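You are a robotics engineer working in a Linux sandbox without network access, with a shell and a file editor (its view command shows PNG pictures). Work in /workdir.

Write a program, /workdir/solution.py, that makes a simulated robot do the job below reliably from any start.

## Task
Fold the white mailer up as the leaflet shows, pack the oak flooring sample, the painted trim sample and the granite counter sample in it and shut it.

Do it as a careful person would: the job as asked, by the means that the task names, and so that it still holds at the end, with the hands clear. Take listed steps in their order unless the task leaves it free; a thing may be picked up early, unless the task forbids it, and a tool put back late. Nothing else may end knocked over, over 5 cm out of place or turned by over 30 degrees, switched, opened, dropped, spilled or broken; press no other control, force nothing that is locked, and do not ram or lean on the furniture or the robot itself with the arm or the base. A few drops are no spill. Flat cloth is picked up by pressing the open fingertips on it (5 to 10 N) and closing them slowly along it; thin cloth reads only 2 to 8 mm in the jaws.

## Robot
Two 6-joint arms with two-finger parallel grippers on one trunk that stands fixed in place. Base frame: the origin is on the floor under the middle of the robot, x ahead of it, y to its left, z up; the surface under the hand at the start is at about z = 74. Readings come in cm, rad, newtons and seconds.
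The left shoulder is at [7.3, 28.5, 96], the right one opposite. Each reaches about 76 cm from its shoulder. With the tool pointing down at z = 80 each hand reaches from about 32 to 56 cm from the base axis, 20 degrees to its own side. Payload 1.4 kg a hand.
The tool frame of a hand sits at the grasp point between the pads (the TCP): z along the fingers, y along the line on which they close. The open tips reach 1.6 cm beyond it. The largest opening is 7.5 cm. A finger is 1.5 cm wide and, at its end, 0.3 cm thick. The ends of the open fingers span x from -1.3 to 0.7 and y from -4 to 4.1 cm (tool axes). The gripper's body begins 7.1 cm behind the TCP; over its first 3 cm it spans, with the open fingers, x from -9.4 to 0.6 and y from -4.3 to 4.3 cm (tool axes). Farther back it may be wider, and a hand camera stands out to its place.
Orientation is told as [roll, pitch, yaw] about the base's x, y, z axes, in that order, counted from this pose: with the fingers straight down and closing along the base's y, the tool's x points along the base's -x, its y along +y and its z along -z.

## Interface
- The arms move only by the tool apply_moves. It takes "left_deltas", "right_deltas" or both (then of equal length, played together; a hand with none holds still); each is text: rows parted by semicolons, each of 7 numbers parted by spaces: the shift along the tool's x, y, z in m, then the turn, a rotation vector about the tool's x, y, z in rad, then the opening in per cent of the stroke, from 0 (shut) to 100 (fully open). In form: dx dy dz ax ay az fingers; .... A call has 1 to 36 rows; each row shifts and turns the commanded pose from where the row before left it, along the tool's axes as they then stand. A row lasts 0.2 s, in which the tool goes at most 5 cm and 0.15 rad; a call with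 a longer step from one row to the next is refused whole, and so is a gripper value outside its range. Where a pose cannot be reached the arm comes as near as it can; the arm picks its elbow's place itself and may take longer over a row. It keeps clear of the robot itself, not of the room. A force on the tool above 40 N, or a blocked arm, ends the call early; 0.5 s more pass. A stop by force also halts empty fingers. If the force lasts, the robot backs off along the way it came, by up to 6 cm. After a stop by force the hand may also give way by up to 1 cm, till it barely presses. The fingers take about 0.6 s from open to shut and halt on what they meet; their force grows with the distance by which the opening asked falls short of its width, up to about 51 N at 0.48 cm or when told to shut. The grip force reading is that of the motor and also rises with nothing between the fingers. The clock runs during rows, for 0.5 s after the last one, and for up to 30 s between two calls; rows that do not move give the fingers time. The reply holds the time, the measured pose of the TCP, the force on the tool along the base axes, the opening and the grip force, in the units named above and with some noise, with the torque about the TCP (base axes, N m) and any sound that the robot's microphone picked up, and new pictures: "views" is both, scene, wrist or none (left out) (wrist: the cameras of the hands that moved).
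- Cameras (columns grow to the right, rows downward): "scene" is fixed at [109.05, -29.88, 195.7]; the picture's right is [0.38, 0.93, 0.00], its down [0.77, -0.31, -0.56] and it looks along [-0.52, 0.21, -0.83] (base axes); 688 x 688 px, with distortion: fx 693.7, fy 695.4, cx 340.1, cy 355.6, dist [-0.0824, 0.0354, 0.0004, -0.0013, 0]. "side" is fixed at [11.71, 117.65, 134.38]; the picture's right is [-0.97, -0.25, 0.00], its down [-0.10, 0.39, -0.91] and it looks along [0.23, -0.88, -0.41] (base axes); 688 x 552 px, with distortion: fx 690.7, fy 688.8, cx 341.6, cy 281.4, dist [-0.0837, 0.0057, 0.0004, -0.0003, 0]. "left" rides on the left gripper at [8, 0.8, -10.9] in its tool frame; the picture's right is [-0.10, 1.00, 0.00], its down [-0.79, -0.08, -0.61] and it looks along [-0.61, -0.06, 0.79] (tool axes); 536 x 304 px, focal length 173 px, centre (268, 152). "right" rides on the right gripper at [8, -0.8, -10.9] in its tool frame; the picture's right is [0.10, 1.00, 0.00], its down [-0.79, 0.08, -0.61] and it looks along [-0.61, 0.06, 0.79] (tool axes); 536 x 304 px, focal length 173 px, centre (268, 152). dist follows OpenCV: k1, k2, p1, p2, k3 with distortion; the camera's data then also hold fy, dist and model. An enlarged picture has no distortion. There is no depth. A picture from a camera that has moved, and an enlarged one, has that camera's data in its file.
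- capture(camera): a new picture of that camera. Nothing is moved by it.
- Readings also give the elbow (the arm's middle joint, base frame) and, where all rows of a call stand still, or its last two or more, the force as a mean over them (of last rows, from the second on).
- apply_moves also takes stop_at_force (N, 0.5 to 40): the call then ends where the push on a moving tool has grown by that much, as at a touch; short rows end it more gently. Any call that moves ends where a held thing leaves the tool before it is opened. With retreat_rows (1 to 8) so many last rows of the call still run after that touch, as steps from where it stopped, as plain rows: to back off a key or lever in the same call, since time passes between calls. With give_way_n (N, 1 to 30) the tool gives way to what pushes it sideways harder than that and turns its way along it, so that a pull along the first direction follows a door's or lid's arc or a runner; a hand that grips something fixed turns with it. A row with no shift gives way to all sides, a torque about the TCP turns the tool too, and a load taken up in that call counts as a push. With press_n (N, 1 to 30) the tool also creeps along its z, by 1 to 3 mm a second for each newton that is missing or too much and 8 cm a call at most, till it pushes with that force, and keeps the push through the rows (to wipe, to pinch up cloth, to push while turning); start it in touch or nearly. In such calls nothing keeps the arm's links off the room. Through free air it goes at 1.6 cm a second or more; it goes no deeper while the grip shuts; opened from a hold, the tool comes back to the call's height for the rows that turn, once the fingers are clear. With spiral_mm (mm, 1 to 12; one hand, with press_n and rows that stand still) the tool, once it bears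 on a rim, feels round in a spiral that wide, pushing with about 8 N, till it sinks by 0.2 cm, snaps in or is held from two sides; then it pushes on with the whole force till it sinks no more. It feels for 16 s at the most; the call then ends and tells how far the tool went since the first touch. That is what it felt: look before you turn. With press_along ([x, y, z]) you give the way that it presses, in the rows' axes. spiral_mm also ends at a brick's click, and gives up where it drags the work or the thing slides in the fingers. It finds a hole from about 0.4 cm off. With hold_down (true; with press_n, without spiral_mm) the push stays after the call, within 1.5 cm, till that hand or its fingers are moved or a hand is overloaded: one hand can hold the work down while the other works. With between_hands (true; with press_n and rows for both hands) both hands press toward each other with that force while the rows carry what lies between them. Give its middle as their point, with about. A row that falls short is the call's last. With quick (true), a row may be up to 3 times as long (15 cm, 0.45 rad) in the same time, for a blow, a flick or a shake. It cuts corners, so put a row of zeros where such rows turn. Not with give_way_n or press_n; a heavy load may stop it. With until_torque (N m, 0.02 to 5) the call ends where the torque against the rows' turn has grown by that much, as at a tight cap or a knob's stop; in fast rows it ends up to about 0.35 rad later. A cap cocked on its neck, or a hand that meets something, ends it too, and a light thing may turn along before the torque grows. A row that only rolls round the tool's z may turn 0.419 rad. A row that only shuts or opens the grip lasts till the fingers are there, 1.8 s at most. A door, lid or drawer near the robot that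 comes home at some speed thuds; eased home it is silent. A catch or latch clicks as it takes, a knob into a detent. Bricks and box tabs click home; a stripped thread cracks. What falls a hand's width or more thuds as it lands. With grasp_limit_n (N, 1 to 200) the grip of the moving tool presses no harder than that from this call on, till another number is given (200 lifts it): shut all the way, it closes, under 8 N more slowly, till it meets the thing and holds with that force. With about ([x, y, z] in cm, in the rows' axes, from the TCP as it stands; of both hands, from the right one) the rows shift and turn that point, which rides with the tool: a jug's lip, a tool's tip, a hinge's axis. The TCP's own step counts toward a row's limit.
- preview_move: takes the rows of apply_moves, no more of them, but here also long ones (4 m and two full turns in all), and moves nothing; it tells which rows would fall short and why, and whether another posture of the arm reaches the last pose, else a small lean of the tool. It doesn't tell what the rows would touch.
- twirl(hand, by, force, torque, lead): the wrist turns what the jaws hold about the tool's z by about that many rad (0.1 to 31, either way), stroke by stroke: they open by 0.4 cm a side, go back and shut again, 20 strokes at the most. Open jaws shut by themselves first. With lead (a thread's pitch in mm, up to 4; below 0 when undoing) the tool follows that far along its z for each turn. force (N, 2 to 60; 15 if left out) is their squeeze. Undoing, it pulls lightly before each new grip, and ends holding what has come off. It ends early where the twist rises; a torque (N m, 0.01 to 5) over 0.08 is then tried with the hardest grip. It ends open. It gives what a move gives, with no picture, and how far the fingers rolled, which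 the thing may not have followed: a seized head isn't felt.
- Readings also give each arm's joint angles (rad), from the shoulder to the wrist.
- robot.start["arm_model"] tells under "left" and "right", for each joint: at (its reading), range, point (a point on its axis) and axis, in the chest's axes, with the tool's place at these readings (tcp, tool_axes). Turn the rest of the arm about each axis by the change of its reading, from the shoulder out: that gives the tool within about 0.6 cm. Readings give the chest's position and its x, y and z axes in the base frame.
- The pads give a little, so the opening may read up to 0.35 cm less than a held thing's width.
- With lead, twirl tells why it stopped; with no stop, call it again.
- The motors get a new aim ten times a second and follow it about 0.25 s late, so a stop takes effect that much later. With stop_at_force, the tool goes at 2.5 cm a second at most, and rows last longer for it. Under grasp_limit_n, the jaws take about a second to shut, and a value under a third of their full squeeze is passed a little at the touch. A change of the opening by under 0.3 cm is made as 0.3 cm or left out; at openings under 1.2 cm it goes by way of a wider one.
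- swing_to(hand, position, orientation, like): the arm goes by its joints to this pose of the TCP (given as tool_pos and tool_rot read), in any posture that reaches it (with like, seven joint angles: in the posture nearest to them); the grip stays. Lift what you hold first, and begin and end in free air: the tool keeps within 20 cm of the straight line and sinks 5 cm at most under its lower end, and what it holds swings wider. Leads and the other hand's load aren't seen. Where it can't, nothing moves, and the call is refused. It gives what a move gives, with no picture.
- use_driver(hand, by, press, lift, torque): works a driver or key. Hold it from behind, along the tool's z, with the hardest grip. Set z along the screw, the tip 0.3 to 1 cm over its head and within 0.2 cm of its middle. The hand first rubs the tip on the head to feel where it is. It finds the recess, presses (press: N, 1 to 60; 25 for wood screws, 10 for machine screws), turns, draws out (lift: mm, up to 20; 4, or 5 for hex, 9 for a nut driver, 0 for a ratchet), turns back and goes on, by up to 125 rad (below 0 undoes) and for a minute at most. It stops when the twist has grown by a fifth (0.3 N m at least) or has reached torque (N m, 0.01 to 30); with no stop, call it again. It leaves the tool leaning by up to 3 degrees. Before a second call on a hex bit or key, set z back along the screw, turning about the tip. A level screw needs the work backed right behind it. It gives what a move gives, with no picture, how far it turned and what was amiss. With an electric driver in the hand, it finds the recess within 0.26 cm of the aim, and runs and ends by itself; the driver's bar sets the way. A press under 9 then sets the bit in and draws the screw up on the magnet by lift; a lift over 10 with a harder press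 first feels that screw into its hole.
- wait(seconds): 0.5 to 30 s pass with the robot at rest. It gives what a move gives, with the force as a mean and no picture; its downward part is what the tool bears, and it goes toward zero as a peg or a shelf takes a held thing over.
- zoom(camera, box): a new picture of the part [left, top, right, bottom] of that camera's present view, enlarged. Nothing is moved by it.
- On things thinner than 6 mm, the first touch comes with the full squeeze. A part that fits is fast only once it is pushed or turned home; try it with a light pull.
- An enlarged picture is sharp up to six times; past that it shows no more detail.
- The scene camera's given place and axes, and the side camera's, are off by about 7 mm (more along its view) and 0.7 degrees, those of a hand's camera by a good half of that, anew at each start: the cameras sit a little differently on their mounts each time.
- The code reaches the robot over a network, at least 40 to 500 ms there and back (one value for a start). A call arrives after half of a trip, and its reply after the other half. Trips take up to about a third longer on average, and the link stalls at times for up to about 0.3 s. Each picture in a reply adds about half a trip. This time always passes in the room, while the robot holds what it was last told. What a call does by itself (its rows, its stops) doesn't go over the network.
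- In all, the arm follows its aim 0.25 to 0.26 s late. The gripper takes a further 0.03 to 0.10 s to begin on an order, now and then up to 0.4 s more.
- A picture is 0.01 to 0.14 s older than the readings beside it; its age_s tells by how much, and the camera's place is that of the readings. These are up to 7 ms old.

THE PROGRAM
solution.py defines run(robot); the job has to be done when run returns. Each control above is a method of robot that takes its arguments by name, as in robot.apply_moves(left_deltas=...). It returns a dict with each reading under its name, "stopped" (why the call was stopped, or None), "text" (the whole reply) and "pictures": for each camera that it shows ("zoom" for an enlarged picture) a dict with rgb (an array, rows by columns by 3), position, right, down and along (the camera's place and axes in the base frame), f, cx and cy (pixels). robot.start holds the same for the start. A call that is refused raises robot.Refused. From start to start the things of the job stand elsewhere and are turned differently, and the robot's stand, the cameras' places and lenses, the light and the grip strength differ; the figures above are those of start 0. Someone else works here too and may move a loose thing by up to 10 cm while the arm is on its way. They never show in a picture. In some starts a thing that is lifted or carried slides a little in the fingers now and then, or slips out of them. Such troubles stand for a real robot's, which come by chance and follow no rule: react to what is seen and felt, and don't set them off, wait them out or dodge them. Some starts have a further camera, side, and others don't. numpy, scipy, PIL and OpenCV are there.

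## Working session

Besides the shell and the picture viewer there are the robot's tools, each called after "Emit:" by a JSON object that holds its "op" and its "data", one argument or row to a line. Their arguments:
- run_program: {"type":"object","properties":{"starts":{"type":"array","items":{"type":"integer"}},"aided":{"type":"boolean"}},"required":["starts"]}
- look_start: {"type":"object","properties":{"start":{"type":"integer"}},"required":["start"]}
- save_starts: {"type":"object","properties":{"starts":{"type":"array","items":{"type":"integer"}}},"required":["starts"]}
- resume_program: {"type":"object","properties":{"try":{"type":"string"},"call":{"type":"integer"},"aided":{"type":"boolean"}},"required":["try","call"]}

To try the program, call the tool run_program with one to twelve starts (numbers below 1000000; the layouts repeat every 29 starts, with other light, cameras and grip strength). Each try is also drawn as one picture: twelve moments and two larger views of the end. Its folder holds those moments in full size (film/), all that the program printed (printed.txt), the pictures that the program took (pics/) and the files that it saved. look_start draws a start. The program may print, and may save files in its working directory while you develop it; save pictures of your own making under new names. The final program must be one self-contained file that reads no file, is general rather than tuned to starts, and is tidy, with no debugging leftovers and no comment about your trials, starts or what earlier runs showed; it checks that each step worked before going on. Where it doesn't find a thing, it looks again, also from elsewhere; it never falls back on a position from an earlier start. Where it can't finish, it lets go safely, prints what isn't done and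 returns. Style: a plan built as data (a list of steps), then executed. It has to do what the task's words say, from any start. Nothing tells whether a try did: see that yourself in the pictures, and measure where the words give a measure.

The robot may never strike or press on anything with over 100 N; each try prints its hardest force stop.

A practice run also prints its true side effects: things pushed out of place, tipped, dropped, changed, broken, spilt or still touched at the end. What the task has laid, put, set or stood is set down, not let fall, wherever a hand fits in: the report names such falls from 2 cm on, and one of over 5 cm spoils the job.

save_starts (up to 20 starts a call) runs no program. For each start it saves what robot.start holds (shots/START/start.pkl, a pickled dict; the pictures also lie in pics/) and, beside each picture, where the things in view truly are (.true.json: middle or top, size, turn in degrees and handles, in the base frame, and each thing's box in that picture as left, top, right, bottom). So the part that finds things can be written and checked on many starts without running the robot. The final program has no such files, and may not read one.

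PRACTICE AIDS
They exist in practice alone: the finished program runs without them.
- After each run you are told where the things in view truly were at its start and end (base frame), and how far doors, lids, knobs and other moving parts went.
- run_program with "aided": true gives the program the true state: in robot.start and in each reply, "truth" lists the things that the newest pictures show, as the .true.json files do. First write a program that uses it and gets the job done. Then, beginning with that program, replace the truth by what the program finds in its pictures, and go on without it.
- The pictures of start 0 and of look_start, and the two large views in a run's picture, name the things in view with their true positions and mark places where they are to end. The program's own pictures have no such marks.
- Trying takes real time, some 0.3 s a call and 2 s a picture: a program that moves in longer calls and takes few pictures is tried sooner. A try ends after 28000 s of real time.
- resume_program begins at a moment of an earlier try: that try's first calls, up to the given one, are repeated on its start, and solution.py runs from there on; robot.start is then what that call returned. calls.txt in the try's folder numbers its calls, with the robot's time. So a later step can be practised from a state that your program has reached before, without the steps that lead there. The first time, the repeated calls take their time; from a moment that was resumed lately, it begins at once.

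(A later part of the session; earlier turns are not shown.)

```bash
cd /workdir/dev; cat src/50_steps.py; cat exp/head.py exp/e20.py
```

```text
# ---------------------------------------------------------------- the steps

class Job(Hands):
    locked = {}

    def slide_to(self, place):
        """Drags the blank by a fingertip on each side wall."""
        turn, at, start = tool(-65, 10, 0), (0, 13), self.eyes.place.copy()
        places = np.linspace(start, place, 2 + int(np.linalg.norm((place - start) * [1, 1, 0.25]) / 1.2))
        paths = {}
        for side in SIDES:
            keys = [self.key(side, (*at, CARD), turn, push=-8 * Z, pace=2, place=p) for p in places]
            pull = unit(keys[-1].position - keys[0].position + 1e-6)
            paths[side] = [*self.press_keys(side, at, turn, 8), *(k._replace(push=k.push + 6 * pull) for k in keys[1:]),
                           keys[-1]._replace(push=keys[-1].push + 7 * pull),
                           *[self.key(side, (*at, CARD), turn, place=place)] * 2, self.key(side, (*at, 4), turn, place=place)]
        self.reach({side: keys[0] for side, keys in paths.items()})
        self.rig.move({side: keys[1:] for side, keys in paths.items()})
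        self.eyes.look('slid')

    def floor_hold(self, side, at):
        return self.press_keys(side, at, tool(-10, 5, 15), 20)

    def lift_back_ear(self, side, attempt=0):
        self.lift_edge(side, (8.4 - 0.6 * attempt, 9), 4.85, self.eyes.angle[sided(side, "back ear")], 80,
                       tool(0, 0, 11 + 3 * attempt), self.floor_hold(-side, (4, 6)), 1.5)
        self.eyes.look('ear lifted')

    def fold_back_ear(self, side):
        turn, hinge = tool(0, 12, 25), vec(8.4, 9, 0.15)
        self.arrive(side, self.key(side, hinge + (0, 6, 6), turn), self.floor_hold(-side, (4, 6)), 7)
        self.move(side, self.key(side, hinge + (0, 6, 1), turn, pace=2),
                  *self.crease(side, hinge, Y, Z, 3.6, turn, 30, 172, 1.6, 2, 1.2), self.key(side, hinge + (0, 0, 8), turn))
        self.eyes.look('ear folded')

    def inner_rise(self, side):
        return sum(self.eyes.angle[sided(side, name)] for name in ("outer wall", "wall top", "inner wall"))

    def lift_inner_wall(self, side, attempt=0):
        self.lift_edge(side, (2 - attempt, 16.9), 6.9, self.inner_rise(side), 92,
                       tool(0, 0, 11 + 3 * attempt), self.floor_hold(-side, (4, 6)), 1.6)
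        self.eyes.look('inner lifted')

    def take_back_ear(self, side, goal):
        """Grips a back ear and gives the keys that take the back wall to an angle by it."""
        def key(angle, gap, back=0, **more):
            turn = tool(0, 5 + angle - wall)
            along, out = 4.2, 2.3
            at = vec(5.4 + along * cos(angle) - out * sin(angle), 9, 0.15 + along * sin(angle) + out * cos(angle))
            return self.key(side, at - back * turn[:, 2], turn, gap, **more)

        wall = self.eyes.angle["back wall"]
        self.reach({side: key(wall, 4, 5)})
        self.eyes.look('over ear')
        wall = self.eyes.angle["back wall"]
        self.move(side, key(wall, 4, 4), key(wall, 4, pace=1.5), key(wall, 0), key(wall, 0), grasp_limit_n=60)
        return [key(angle, 0, push=-(3 + angle / 20) * Z, pace=1) for angle in np.linspace(wall, goal, 2 + int((goal - wall) / 7))]

    def rock_back(self):
        """Puts a bend in the back wall's crease and lays that wall flat again, which tips the front up."""
        stroke = self.take_back_ear(RIGHT, 44)
        self.rig.move({LEFT: self.route(LEFT, self.wall_key(LEFT, 88, 11, FULL_GAP), 9)})
        self.move(RIGHT, *stroke, *stroke[-1:] * 4, *stroke[::-1], stroke[0]._replace(push=-8 * Z))
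        self.eyes.look('rocked')

    def wall_key(self, side, angle, along, gap, finger=0, shift=(0, 0, 0), **more):
        """The key with the jaws over the front wall's top edge."""
        y, lean = (1.5, 49) if side == LEFT else (6, 45)
        at = vec(-5.4 - along * cos(angle), y, 0.15 + along * sin(angle)) + shift
        return self.key(side, at, about(Y, angle - 90) @ tool(-90, lean), gap, finger, **more)

    def take_front_wall(self):
        def key(edge, gap, **more):
            return self.wall_key(LEFT, 88, 4.2, gap, -1, edge - upright, **more)

        tilt = self.eyes.tilt
        upright = vec(-5.4 - 7.06 * cos(88), 0, 0.15 + 7.06 * sin(88))
        edge = vec(5.4 - 17.86 * cos(tilt), 0, 0.15 + 17.86 * sin(tilt))
        self.move(LEFT, key(edge - 0.8 * X + 4.5 * Z, FULL_GAP), key(edge - 0.8 * X, FULL_GAP, pace=1.3))
        self.eyes.look('straddled')
        self.move(LEFT, key(edge, 5, pace=0.8), key(vec(-10.4, 0, 5.2), 2.6, pace=0.8), key(vec(-8.2, 0, 6.6), 1, pace=0.8),
                  key(upright, 0, pace=0.8), key(upright, 0, push=-5 * Z), grasp_limit_n=60)
        self.eyes.look('front gripped')

    def fold_front_wall(self):
        self.let_go(RIGHT, 4, 7 * Z)
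        self.move(RIGHT, *self.route(RIGHT, self.key(RIGHT, (-8.2, 16, 10), tool(-90, 38, 10))))
        self.eyes.look('right off')
        keys = [self.wall_key(LEFT, angle, 4.2, 0, push=-6 * Z, pace=1) for angle in range(90, 151, 6)]
        self.move(LEFT, *keys, *keys[-1:] * 24)
        self.eyes.look('front over')
        self.move(LEFT, *keys[::-1])
        self.eyes.look('front folded')

    def hold_front_wall(self, side):
        self.reach({side: self.wall_key(side, 90, 10, 4)})
        self.move(side, self.wall_key(side, 90, 5.2, 4, pace=2), *[self.wall_key(side, 90, 5.2, 0)] * 2,
                  self.wall_key(side, 90, 5.2, 0, push=-7 * Z), grasp_limit_n=40)
        self.eyes.look('wall held')

    def release_front_wall(self, side):
        self.let_go(side, 3, 6 * Z + 3 * Y)
        self.eyes.look('released')

    def fold_front_ear(self, side):
        turn, hinge = tool(-90, 46, 8), vec(-5.7, 9, 4.2)
        self.reach({side: self.key(side, hinge + (-2.5, 3.4, 6), turn)})
        self.move(side, self.key(side, hinge + (-2.5, 3.4, 0), turn, pace=2),
                  *self.crease(side, hinge, Y, X, 3.4, turn, 0, 160, 2.0, 1.5), self.key(side, hinge + (3, 3, 6), turn))
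        self.eyes.look('front ear')

    def raise_back_wall(self):
        self.move(LEFT, *self.take_back_ear(LEFT, 48))
        self.eyes.look('back half')
        self.release_front_wall(RIGHT)
        stroke = self.take_back_ear(RIGHT, 90)
        self.eyes.look('both')
        before = self.eyes.place.copy()
        self.carry(SIDES, vec(38, 0.7 * before[1], 0))
        stroke = [self.moved(key, before, self.eyes.place) for key in stroke]
        self.let_go(LEFT, 4, 6 * Z - 3 * X)
        self.move(LEFT, self.scoop_key(LEFT, 24, 12, 10, 48, pace=4))
        self.eyes.look('left off')
        self.move(RIGHT, *stroke)
        self.eyes.look('back held')

    def scoop_key(self, side, y, z, lean, bank, gap=0, **more):
        """The key with the inner finger's tip at a point of the side's cross-section."""
        return self.key(side, (0.8, y, z), about(X, -bank) @ tool(0, lean), gap, -1, **{"pace": 1.2, **more})

    def raise_side(self, side):
        edge = 16.9 + 6.9 * cos(self.inner_rise(side))
        self.reach({side: self.scoop_key(side, edge + 2.5, 3.5, 10, 48)}, 10)
        self.move(side, *(self.scoop_key(side, *point) for point in (
            (edge + 1, 0.9, 10, 48), (20.7, 0.9, 10, 48), (20.2, 3.6, 12, 48), (18.6, 5.8, 16, 48), (16.6, 7.6, 22, 48),
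            (14.2, 9.2, 30, 48, 3), (11.2, 10.2, 38, 48, 7), (8.5, 10.6, 42, 48, 7.5), (6, 10, 42, 50, 6.2))))
        self.eyes.look('outer up')

    def ridge_key(self, side, z, gap, force=0, **more):
        return self.key(side, (1.5, 9, z), tool(0, 42), gap, push=-force * Z, **more)

    def roll_side(self, side):
        self.move(side, *(self.scoop_key(side, y, z, 42, bank, gap) for y, z, bank, gap in (
            (4.8, 8.3, 34, 5.8), (4.4, 6.3, 16, 5.4), (5.2, 4.6, 5, 4.4))))
        self.eyes.look('inner down')
        self.clamp_side(side)

    def clamp_side(self, side):
        self.move(side, self.ridge_key(side, 3.2, 3, pace=1), self.ridge_key(side, 2.9, 1.8, 8), *[self.ridge_key(side, 2.9, 1.7, 10)] * 2, grasp_limit_n=25)
        self.eyes.look('clamped')

    def push_front_wall(self, side):
        turn, hinge, wall = tool(-90, 40), vec(-5.4, 3, 0.15), self.eyes.angle["front wall"]
        self.reach({side: self.key(side, hinge + (-7.5, 0, 5), turn)}, 10)
        self.move(side, *self.crease(side, hinge, -X, Z, 5, turn, wall - 10, 93, 0.4, 3)[:-2])
        self.eyes.look('front up')

    def leave_front_wall(self, side):
        self.move(side, self.key(side, (-9, 3, 5), tool(-90, 40)), self.key(side, (-9, 6, 11), tool(-90, 40)))
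        self.eyes.look('front left')

    def seat_side(self, side):
        for gap, force in ((1.7, 18), (1.3, 14), (0.95, 14), (0.95, 24), (0.5, 14), (1.4, 26), (0, 20)):
            self.move(side, *[self.ridge_key(side, 2.45, gap, force)] * 3)
            heard = 'click' in self.rig.reply['text']
            log('     seat', gap, force, 'grip', self.rig.reply[NAME[side] + '_gripper_force'], heard)
            self.eyes.look('pushed')
            if heard: break
        self.locked[side] = heard or self.eyes.angle[sided(side, "wall top")] > 84
        self.move(side, *[self.ridge_key(side, 2.45, 0.6 if self.locked[side] else 1.5, 15 if self.locked[side] else 6)] * 2)

    def release_back_ear(self):
        self.let_go(RIGHT, 2, 6 * Z)
        self.eyes.look('ear let go')

    def release_side(self, side):
        self.let_go(side, 3, 8 * Z - 2 * X)
        self.eyes.look('side let go')

    def pack(self, name, layer):
        t = self.eyes.samples[name]; width = t['size'][1]
        side = LEFT if (about(Z, -self.eyes.place[2]) @ (vec(*t['centre']) - vec(*self.eyes.place[:2], 0)))[1] > 0 else RIGHT
        arm = self.rig.arms[side]

        def grip(place, lean, height, gap, **more):
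            return self.key(side, (0, 0, 0.35 + 0.55 * sin(lean) + height), tool(-90, lean), gap, place=place, **more)

        def ease(place, lean):
            return min(0.25, *(arm.solve(*grip(place, lean, height, 0)[:2])[1] for height in (0, 5))) - lean / 1000

        place, lean = max(((vec(*t['centre'][:2], t['yaw'] + turn), lean) for turn in (90, -90) for lean in (25, 32, 40)), key=lambda c: ease(*c))
        log('     ', name, side, place, lean, ease(place, lean))
        if ease(place, lean) < 0:
            raise Trouble("out of reach")
        axes, origin = self.frame(side)
        x, y, _ = axes.T @ (vec(*place[:2], 0) - origin)
        over = grip(place, lean, 4, FULL_GAP)
        self.reach({side: over._replace(position=over.position + max(0, 28 - y) * axes[:, 1] * (x > 0)), -side: self.rest_key(-side)}, 10)
        self.move(side, over)
        self.move(side, grip(place, lean, 0, FULL_GAP, pace=1.3), *[grip(place, lean, 0, 0)] * 3, grasp_limit_n=60)
        self.eyes.look('gripped')
        floor = CARD + 1.6 * layer
        beside = self.key(side, (-1, 23, 11), tool(-90, lean))
        axes, origin = self.frame(side)
        x, y, _ = axes.T @ (vec(*place[:2], 0) - origin)
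        wide = grip(place, lean, 5, 0)
        wide = wide._replace(position=wide.position + max(0, 28 - y) * axes[:, 1] * (x > 0))
        self.move(side, grip(place, lean, 3, 0, pace=1.5), wide, *arm.swing(wide, beside), grip(None, lean, 10.5, 0))
        self.eyes.look('over box')
        self.move(side, grip(None, lean, floor + 1, 0, pace=1.8), grip(None, lean, floor, 0, pace=0.6), grip(None, lean, floor, 0, push=-3 * Z))
        self.eyes.look('set down')
        self.move(side, *[grip(None, lean, floor, width + 0.7)] * 4, grip(None, lean, 11, width + 0.7, pace=2), beside._replace(gap=width + 0.7))
        self.eyes.look('packed')

    def on_lid(self, tilt, bend, beyond, y):
        """A point on the tuck, or for `beyond` below 0 on the lid, with the lid tilted forward from upright."""
        angle = tilt + bend * (beyond > 0)
        hinge = vec(5.4 + 7.06 * cos(self.eyes.angle["back wall"]), y, 7.2)
        return hinge + 10.39 * vec(-sin(tilt), 0, cos(tilt)) + beyond * vec(-sin(angle), 0, cos(angle))

    def lid_tilt(self):
        return self.eyes.angle["back wall"] + self.eyes.angle["lid"] - 90

    def fold_tuck(self):
        def clamp(tilt, y, gap, **more):
            return self.key(RIGHT, self.on_lid(tilt, 0, -3.2, y), about(Y, -tilt) @ tool(-89, 73), gap, **more)

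        def key(bend, radius=4.4, y=5, **more):
            return self.key(LEFT, self.on_lid(0, bend, radius, y), tool(-78, 72), **{"pace": 1.4, **more})

        tilt = self.lid_tilt()
        behind = tilt * 3.4 + self.eyes.angle["tuck"] - 40
        self.reach({LEFT: key(behind, 5, 13, pace=3), RIGHT: clamp(tilt, 16, 5)}, 18)
        self.move(RIGHT, clamp(tilt, 6.8, 5, pace=2), *[clamp(tilt, 6.8, 0)] * 3, clamp(0, 6.8, 0, push=-5 * Z), grasp_limit_n=40)
        self.eyes.look('lid held')
        self.move(LEFT, key(behind, 5, pace=2), *(key(bend) for bend in (*range(-10, 140, 20), *[140] * 5)))
        self.eyes.look('tuck over')
        self.move(LEFT, key(110), key(80), key(60, 6, 13, pace=3), self.wing_key(LEFT, -15, 10, 1))
        self.eyes.look('tuck folded')

    def release_lid(self):
        self.let_go(RIGHT, 3, 9 * Y + 3 * Z)
        self.move(RIGHT, self.wing_key(RIGHT, -15, 10, 1))
        self.eyes.look('lid let go')

    def wing_key(self, side, angle, radius, gap, **more):
        """The key with the jaws' front finger at an angle round a wing's hinge."""
        turn = tool(np.interp(angle, (60, 140), (-78, -89)), 70)
        return self.key(side, (5.4 - radius * sin(angle), 8.2 + radius * cos(angle), 12.2), turn, gap, -1, **more)

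    def fold_wing(self, side):
        self.move(side, self.wing_key(side, -15, 8, 1), self.wing_key(side, -20, 4.2, 1),
                  *(self.wing_key(side, angle, radius, gap, pace=1.2) for angle, radius, gap in (
                      (10, 4.2, 0), (35, 4.2, 2), (60, 4.2, 5), (85, 4, 6), (110, 3.6, 6), (130, 3.4, 5))))
        self.eyes.look('wing swept')
        self.move(side, self.wing_key(side, 160, 3, 2.4, pace=1), *[self.wing_key(side, 174, 3, 0)] * 3, grasp_limit_n=15)
        self.eyes.look('wing pinched')

    def release_wings(self):
        self.rig.wait(2)
        self.rig.move({side: [self.wing_key(side, 130, 3.4, 5, pace=1.5), self.wing_key(side, 90, 4, 6), self.wing_key(side, 30, 9, 6)] for side in SIDES})
        self.eyes.look('wings let go')

    def shut_lid(self):
        def straddle(tilt, bend, y=5.3, slack=0, down=3.3, **more):
            ends = self.on_lid(tilt, bend, -3.3, y), self.on_lid(tilt, bend, down, y)
            fingers, span = tool(-78, 70)[:, 2], ends[0] - ends[1]
            span = span - Y * (span @ fingers) / fingers[1]
            turn = np.column_stack([cross(unit(span), fingers), unit(span), fingers])
            gap = min(FULL_GAP, np.linalg.norm(span) + 0.35 + slack)
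            return self.key(LEFT, sum(ends) / 2 - (0.55 + slack / 2) * turn[:, 0], turn, gap, **more)

        def press(tilt, roll, lean, gap=FULL_GAP, **more):
            turn = tool(-78, lean) @ about(Z, roll)
            return self.key(LEFT, self.on_lid(tilt, 0, -3.3, 5.3) + 0.15 * Z - 0.55 * turn[:, 0], turn, gap, 1, **more)

        tilt, bend = self.lid_tilt(), self.eyes.angle["tuck"]
        self.rig.move({LEFT: [straddle(tilt, bend, 13, 2)], RIGHT: [self.wing_key(RIGHT, 30, 14, 6)]})
        self.rig.settle(LEFT)
        self.eyes.look('by lid')
        self.move(LEFT, straddle(tilt, bend, slack=2, pace=2), straddle(tilt, bend),
                  *(straddle(t, max(b, bend), pace=1.2) for t, b in ((12, 85), (24, 100), (36, 112), (47, 118))))
        self.eyes.look('lid 47')
        self.move(LEFT, *(straddle(t, b, down=d, pace=0.8) for t, b, d in ((55, 120, 3.3), (63, 118, 3), (70, 110, 2.2))))
        self.eyes.look('lid 63')
        self.move(LEFT, press(74, 10, 66, 5.5, pace=0.8), press(82, -5, 58, pace=0.8), press(90, -10, 45, pace=0.8),
                  *[press(90, -10, 45, push=-7 * Z)] * 8)
        self.eyes.look('lid down')
        self.move(LEFT, press(90, -10, 45), self.key(LEFT, (-3, 8, 14), tool(-78, 45), FULL_GAP, pace=1.5))
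        self.eyes.look('lid let go')
        self.rig.wait(3)
        self.eyes.look('end')


import pickle, traceback
np.set_printoptions(suppress=True, precision=2, linewidth=200)
def log(*a):
    open('log.txt', 'a').write(' '.join(str(x) for x in a) + '\n')
STARTS = {0:(31.9,-15.1),1:(27.4,-9.0),2:(28.7,-6.6),3:(29.7,3.5),4:(31.4,-7.4),5:(41.1,-4.9),6:(46.6,-1.5),7:(36.2,-7.3),8:(27.7,2.4),9:(42.3,-3.1),10:(38.4,-13.7),11:(42.4,-3.4),12:(43.0,-4.9),13:(39.1,-1.0),14:(41.3,10.7),15:(27.5,-10.3),16:(44.5,0.8),17:(42.9,-3.2),18:(44.2,-13.9),19:(36.2,-24.5),20:(46.0,8.7),21:(42.6,-1.4),22:(42.2,9.3),23:(42.8,-4.4),24:(41.0,3.7),25:(39.4,3.9),26:(38.7,8.5),27:(33.1,4.4),28:(34.7,-6.1)}
def which(place): return min(STARTS, key=lambda s: np.hypot(*(vec(*STARTS[s]) - place[:2])))
class Tap:
    """Records every call."""
    def __init__(s, robot): s.r = robot; s.start = robot.start; s.Refused = robot.Refused; s.n = 0; s.rec = []; s.keep('start', {}, robot.start)
    def keep(s, name, kw, r):
        s.rec.append((name, kw, {k: v for k, v in r.items() if k != 'pictures'}, {c: {**p, 'rgb': cv2.imencode('.png', p['rgb'])[1]} for c, p in r.get('pictures', {}).items() if c != 'zoom'}))
    def dump(s): pickle.dump(s.rec, open('rec.pkl', 'wb'))
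    def __getattr__(s, name):
        if name == 'snap': raise AttributeError(name)
        f = getattr(s.r, name)
        def call(**kw):
            r = f(**kw); s.n += 1; s.keep(name, kw, r)
            extra = [l for l in r['text'].split('\n') if not l.startswith(('t:', 'left_', 'right_', 'chest', 'truth')) and 'pics/' not in l and 'joints allow' not in l and l.strip()]
            if extra and name not in ('zoom', 'capture'): log('   call', s.n, '|'.join(extra)[:230])
            return r
        return call
HOLDING = ('carry', 'rock_back', 'take_front_wall', 'fold_front_wall', 'hold_front_wall', 'fold_front_ear', 'raise_back_wall', 'roll_side', 'clamp_side', 'push_front_wall', 'leave_front_wall', 'raise_side', 'seat_side', 'release_back_ear', 'fold_wing', 'release_lid', 'pack')
states = {}
def play(J, steps):
    troubles = 0
    for step in steps:
        check = step[-1] if callable(step[-1]) else None
        name, *a = step[:-1] if check else step
        if name == 'slide_to' and check(): continue
        for attempt in range(4):
            log('==', name, a, 'call', J.rig.robot.n)
            states[J.rig.robot.n] = ({s: {**m.__dict__, 'key': tuple(m.key)} for s, m in J.rig.arms.items()}, J.eyes.place.copy(), dict(J.eyes.angle), dict(J.eyes.samples))
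            pickle.dump(states, open('states.pkl', 'wb'))
            try: getattr(J, name)(*a, *([attempt] if name.startswith('lift') else []))
            except Trouble as e:
                log('TROUBLE', e)
                for s in SIDES: log('   ', NAME[s], J.tip(s), J.rig.arms[s].force, J.rig.arms[s].joints)
                J.eyes.look('TROUBLE'); J.rig.robot.dump()
                if str(e) != 'out of reach':
                    troubles += 1
                    if troubles > 5 or name in HOLDING: return
                    try:
                        for s in SIDES: J.let_go(s, 3, 8 * Z + 3 * Y)
                    except Trouble as e: return log('TROUBLE again', e)
                    if not check and attempt < 1: continue
            except Exception: log(traceback.format_exc()); J.rig.robot.dump(); return
            J.rig.robot.dump()
            if not check or check(): break
        else:
            if name != 'slide_to': return log('GAVE UP')
    return True
def run(robot):
    rig = Rig(Tap(robot)); J = Job(rig, Eyes(rig)); s = which(J.eyes.place); log('start', s, J.eyes.place); A = J.eyes.angle
    goal = vec(*{24: (37, 1, 0), 25: (37, 2, 0), 9: (39, -2, 0), 7: (36, -7, 0), 2: (34.3, -9.7, 0), 13: (36, -2, 0), 28: (36, -6, 0), 0: (35, -11, 2), 6: (38, -3, 0)}[s])
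    plan = [('slide_to', goal, lambda: np.linalg.norm((J.eyes.place - goal) * [1, .5, .25]) < 1.0)]
    for d in SIDES:
        plan += [('lift_back_ear', d, lambda d=d: A[sided(d, 'back ear')] > 16), ('fold_back_ear', d), ('lift_inner_wall', d, lambda d=d: J.inner_rise(d) > 23)]
    plan += [('rock_back',), ('take_front_wall',), ('fold_front_wall',), ('fold_front_ear', -1), ('hold_front_wall', -1), ('release_front_wall', 1), ('fold_front_ear', 1), ('raise_back_wall',)]
    plan += [('raise_side', 1, lambda: A['left outer wall'] > 60), ('roll_side', 1), ('seat_side', 1), ('release_back_ear',)]
    if not play(J, plan): return
    if not J.locked[1] and not play(J, [('push_front_wall', -1), ('seat_side', 1), ('leave_front_wall', -1)]): return
    if not J.locked[1]:
        play(J, [('release_side', 1)])
        return log('left not locked')
    if not play(J, [('raise_side', -1, lambda: A['right outer wall'] > 60), ('roll_side', -1), ('seat_side', -1), ('carry', SIDES, vec(38, 0, 0)), ('release_side', 1), ('release_side', -1)]): return
    if min(A['left outer wall'], A['right outer wall']) < 80: return log('sides not locked')
    plan = [('pack', n, i) for i, n in enumerate(('oak flooring sample', 'painted trim sample', 'granite counter sample'))]
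    plan += [('fold_tuck',), ('fold_wing', 1), ('release_lid',), ('fold_wing', -1), ('release_wings',), ('shut_lid',)]
    play(J, plan)
```

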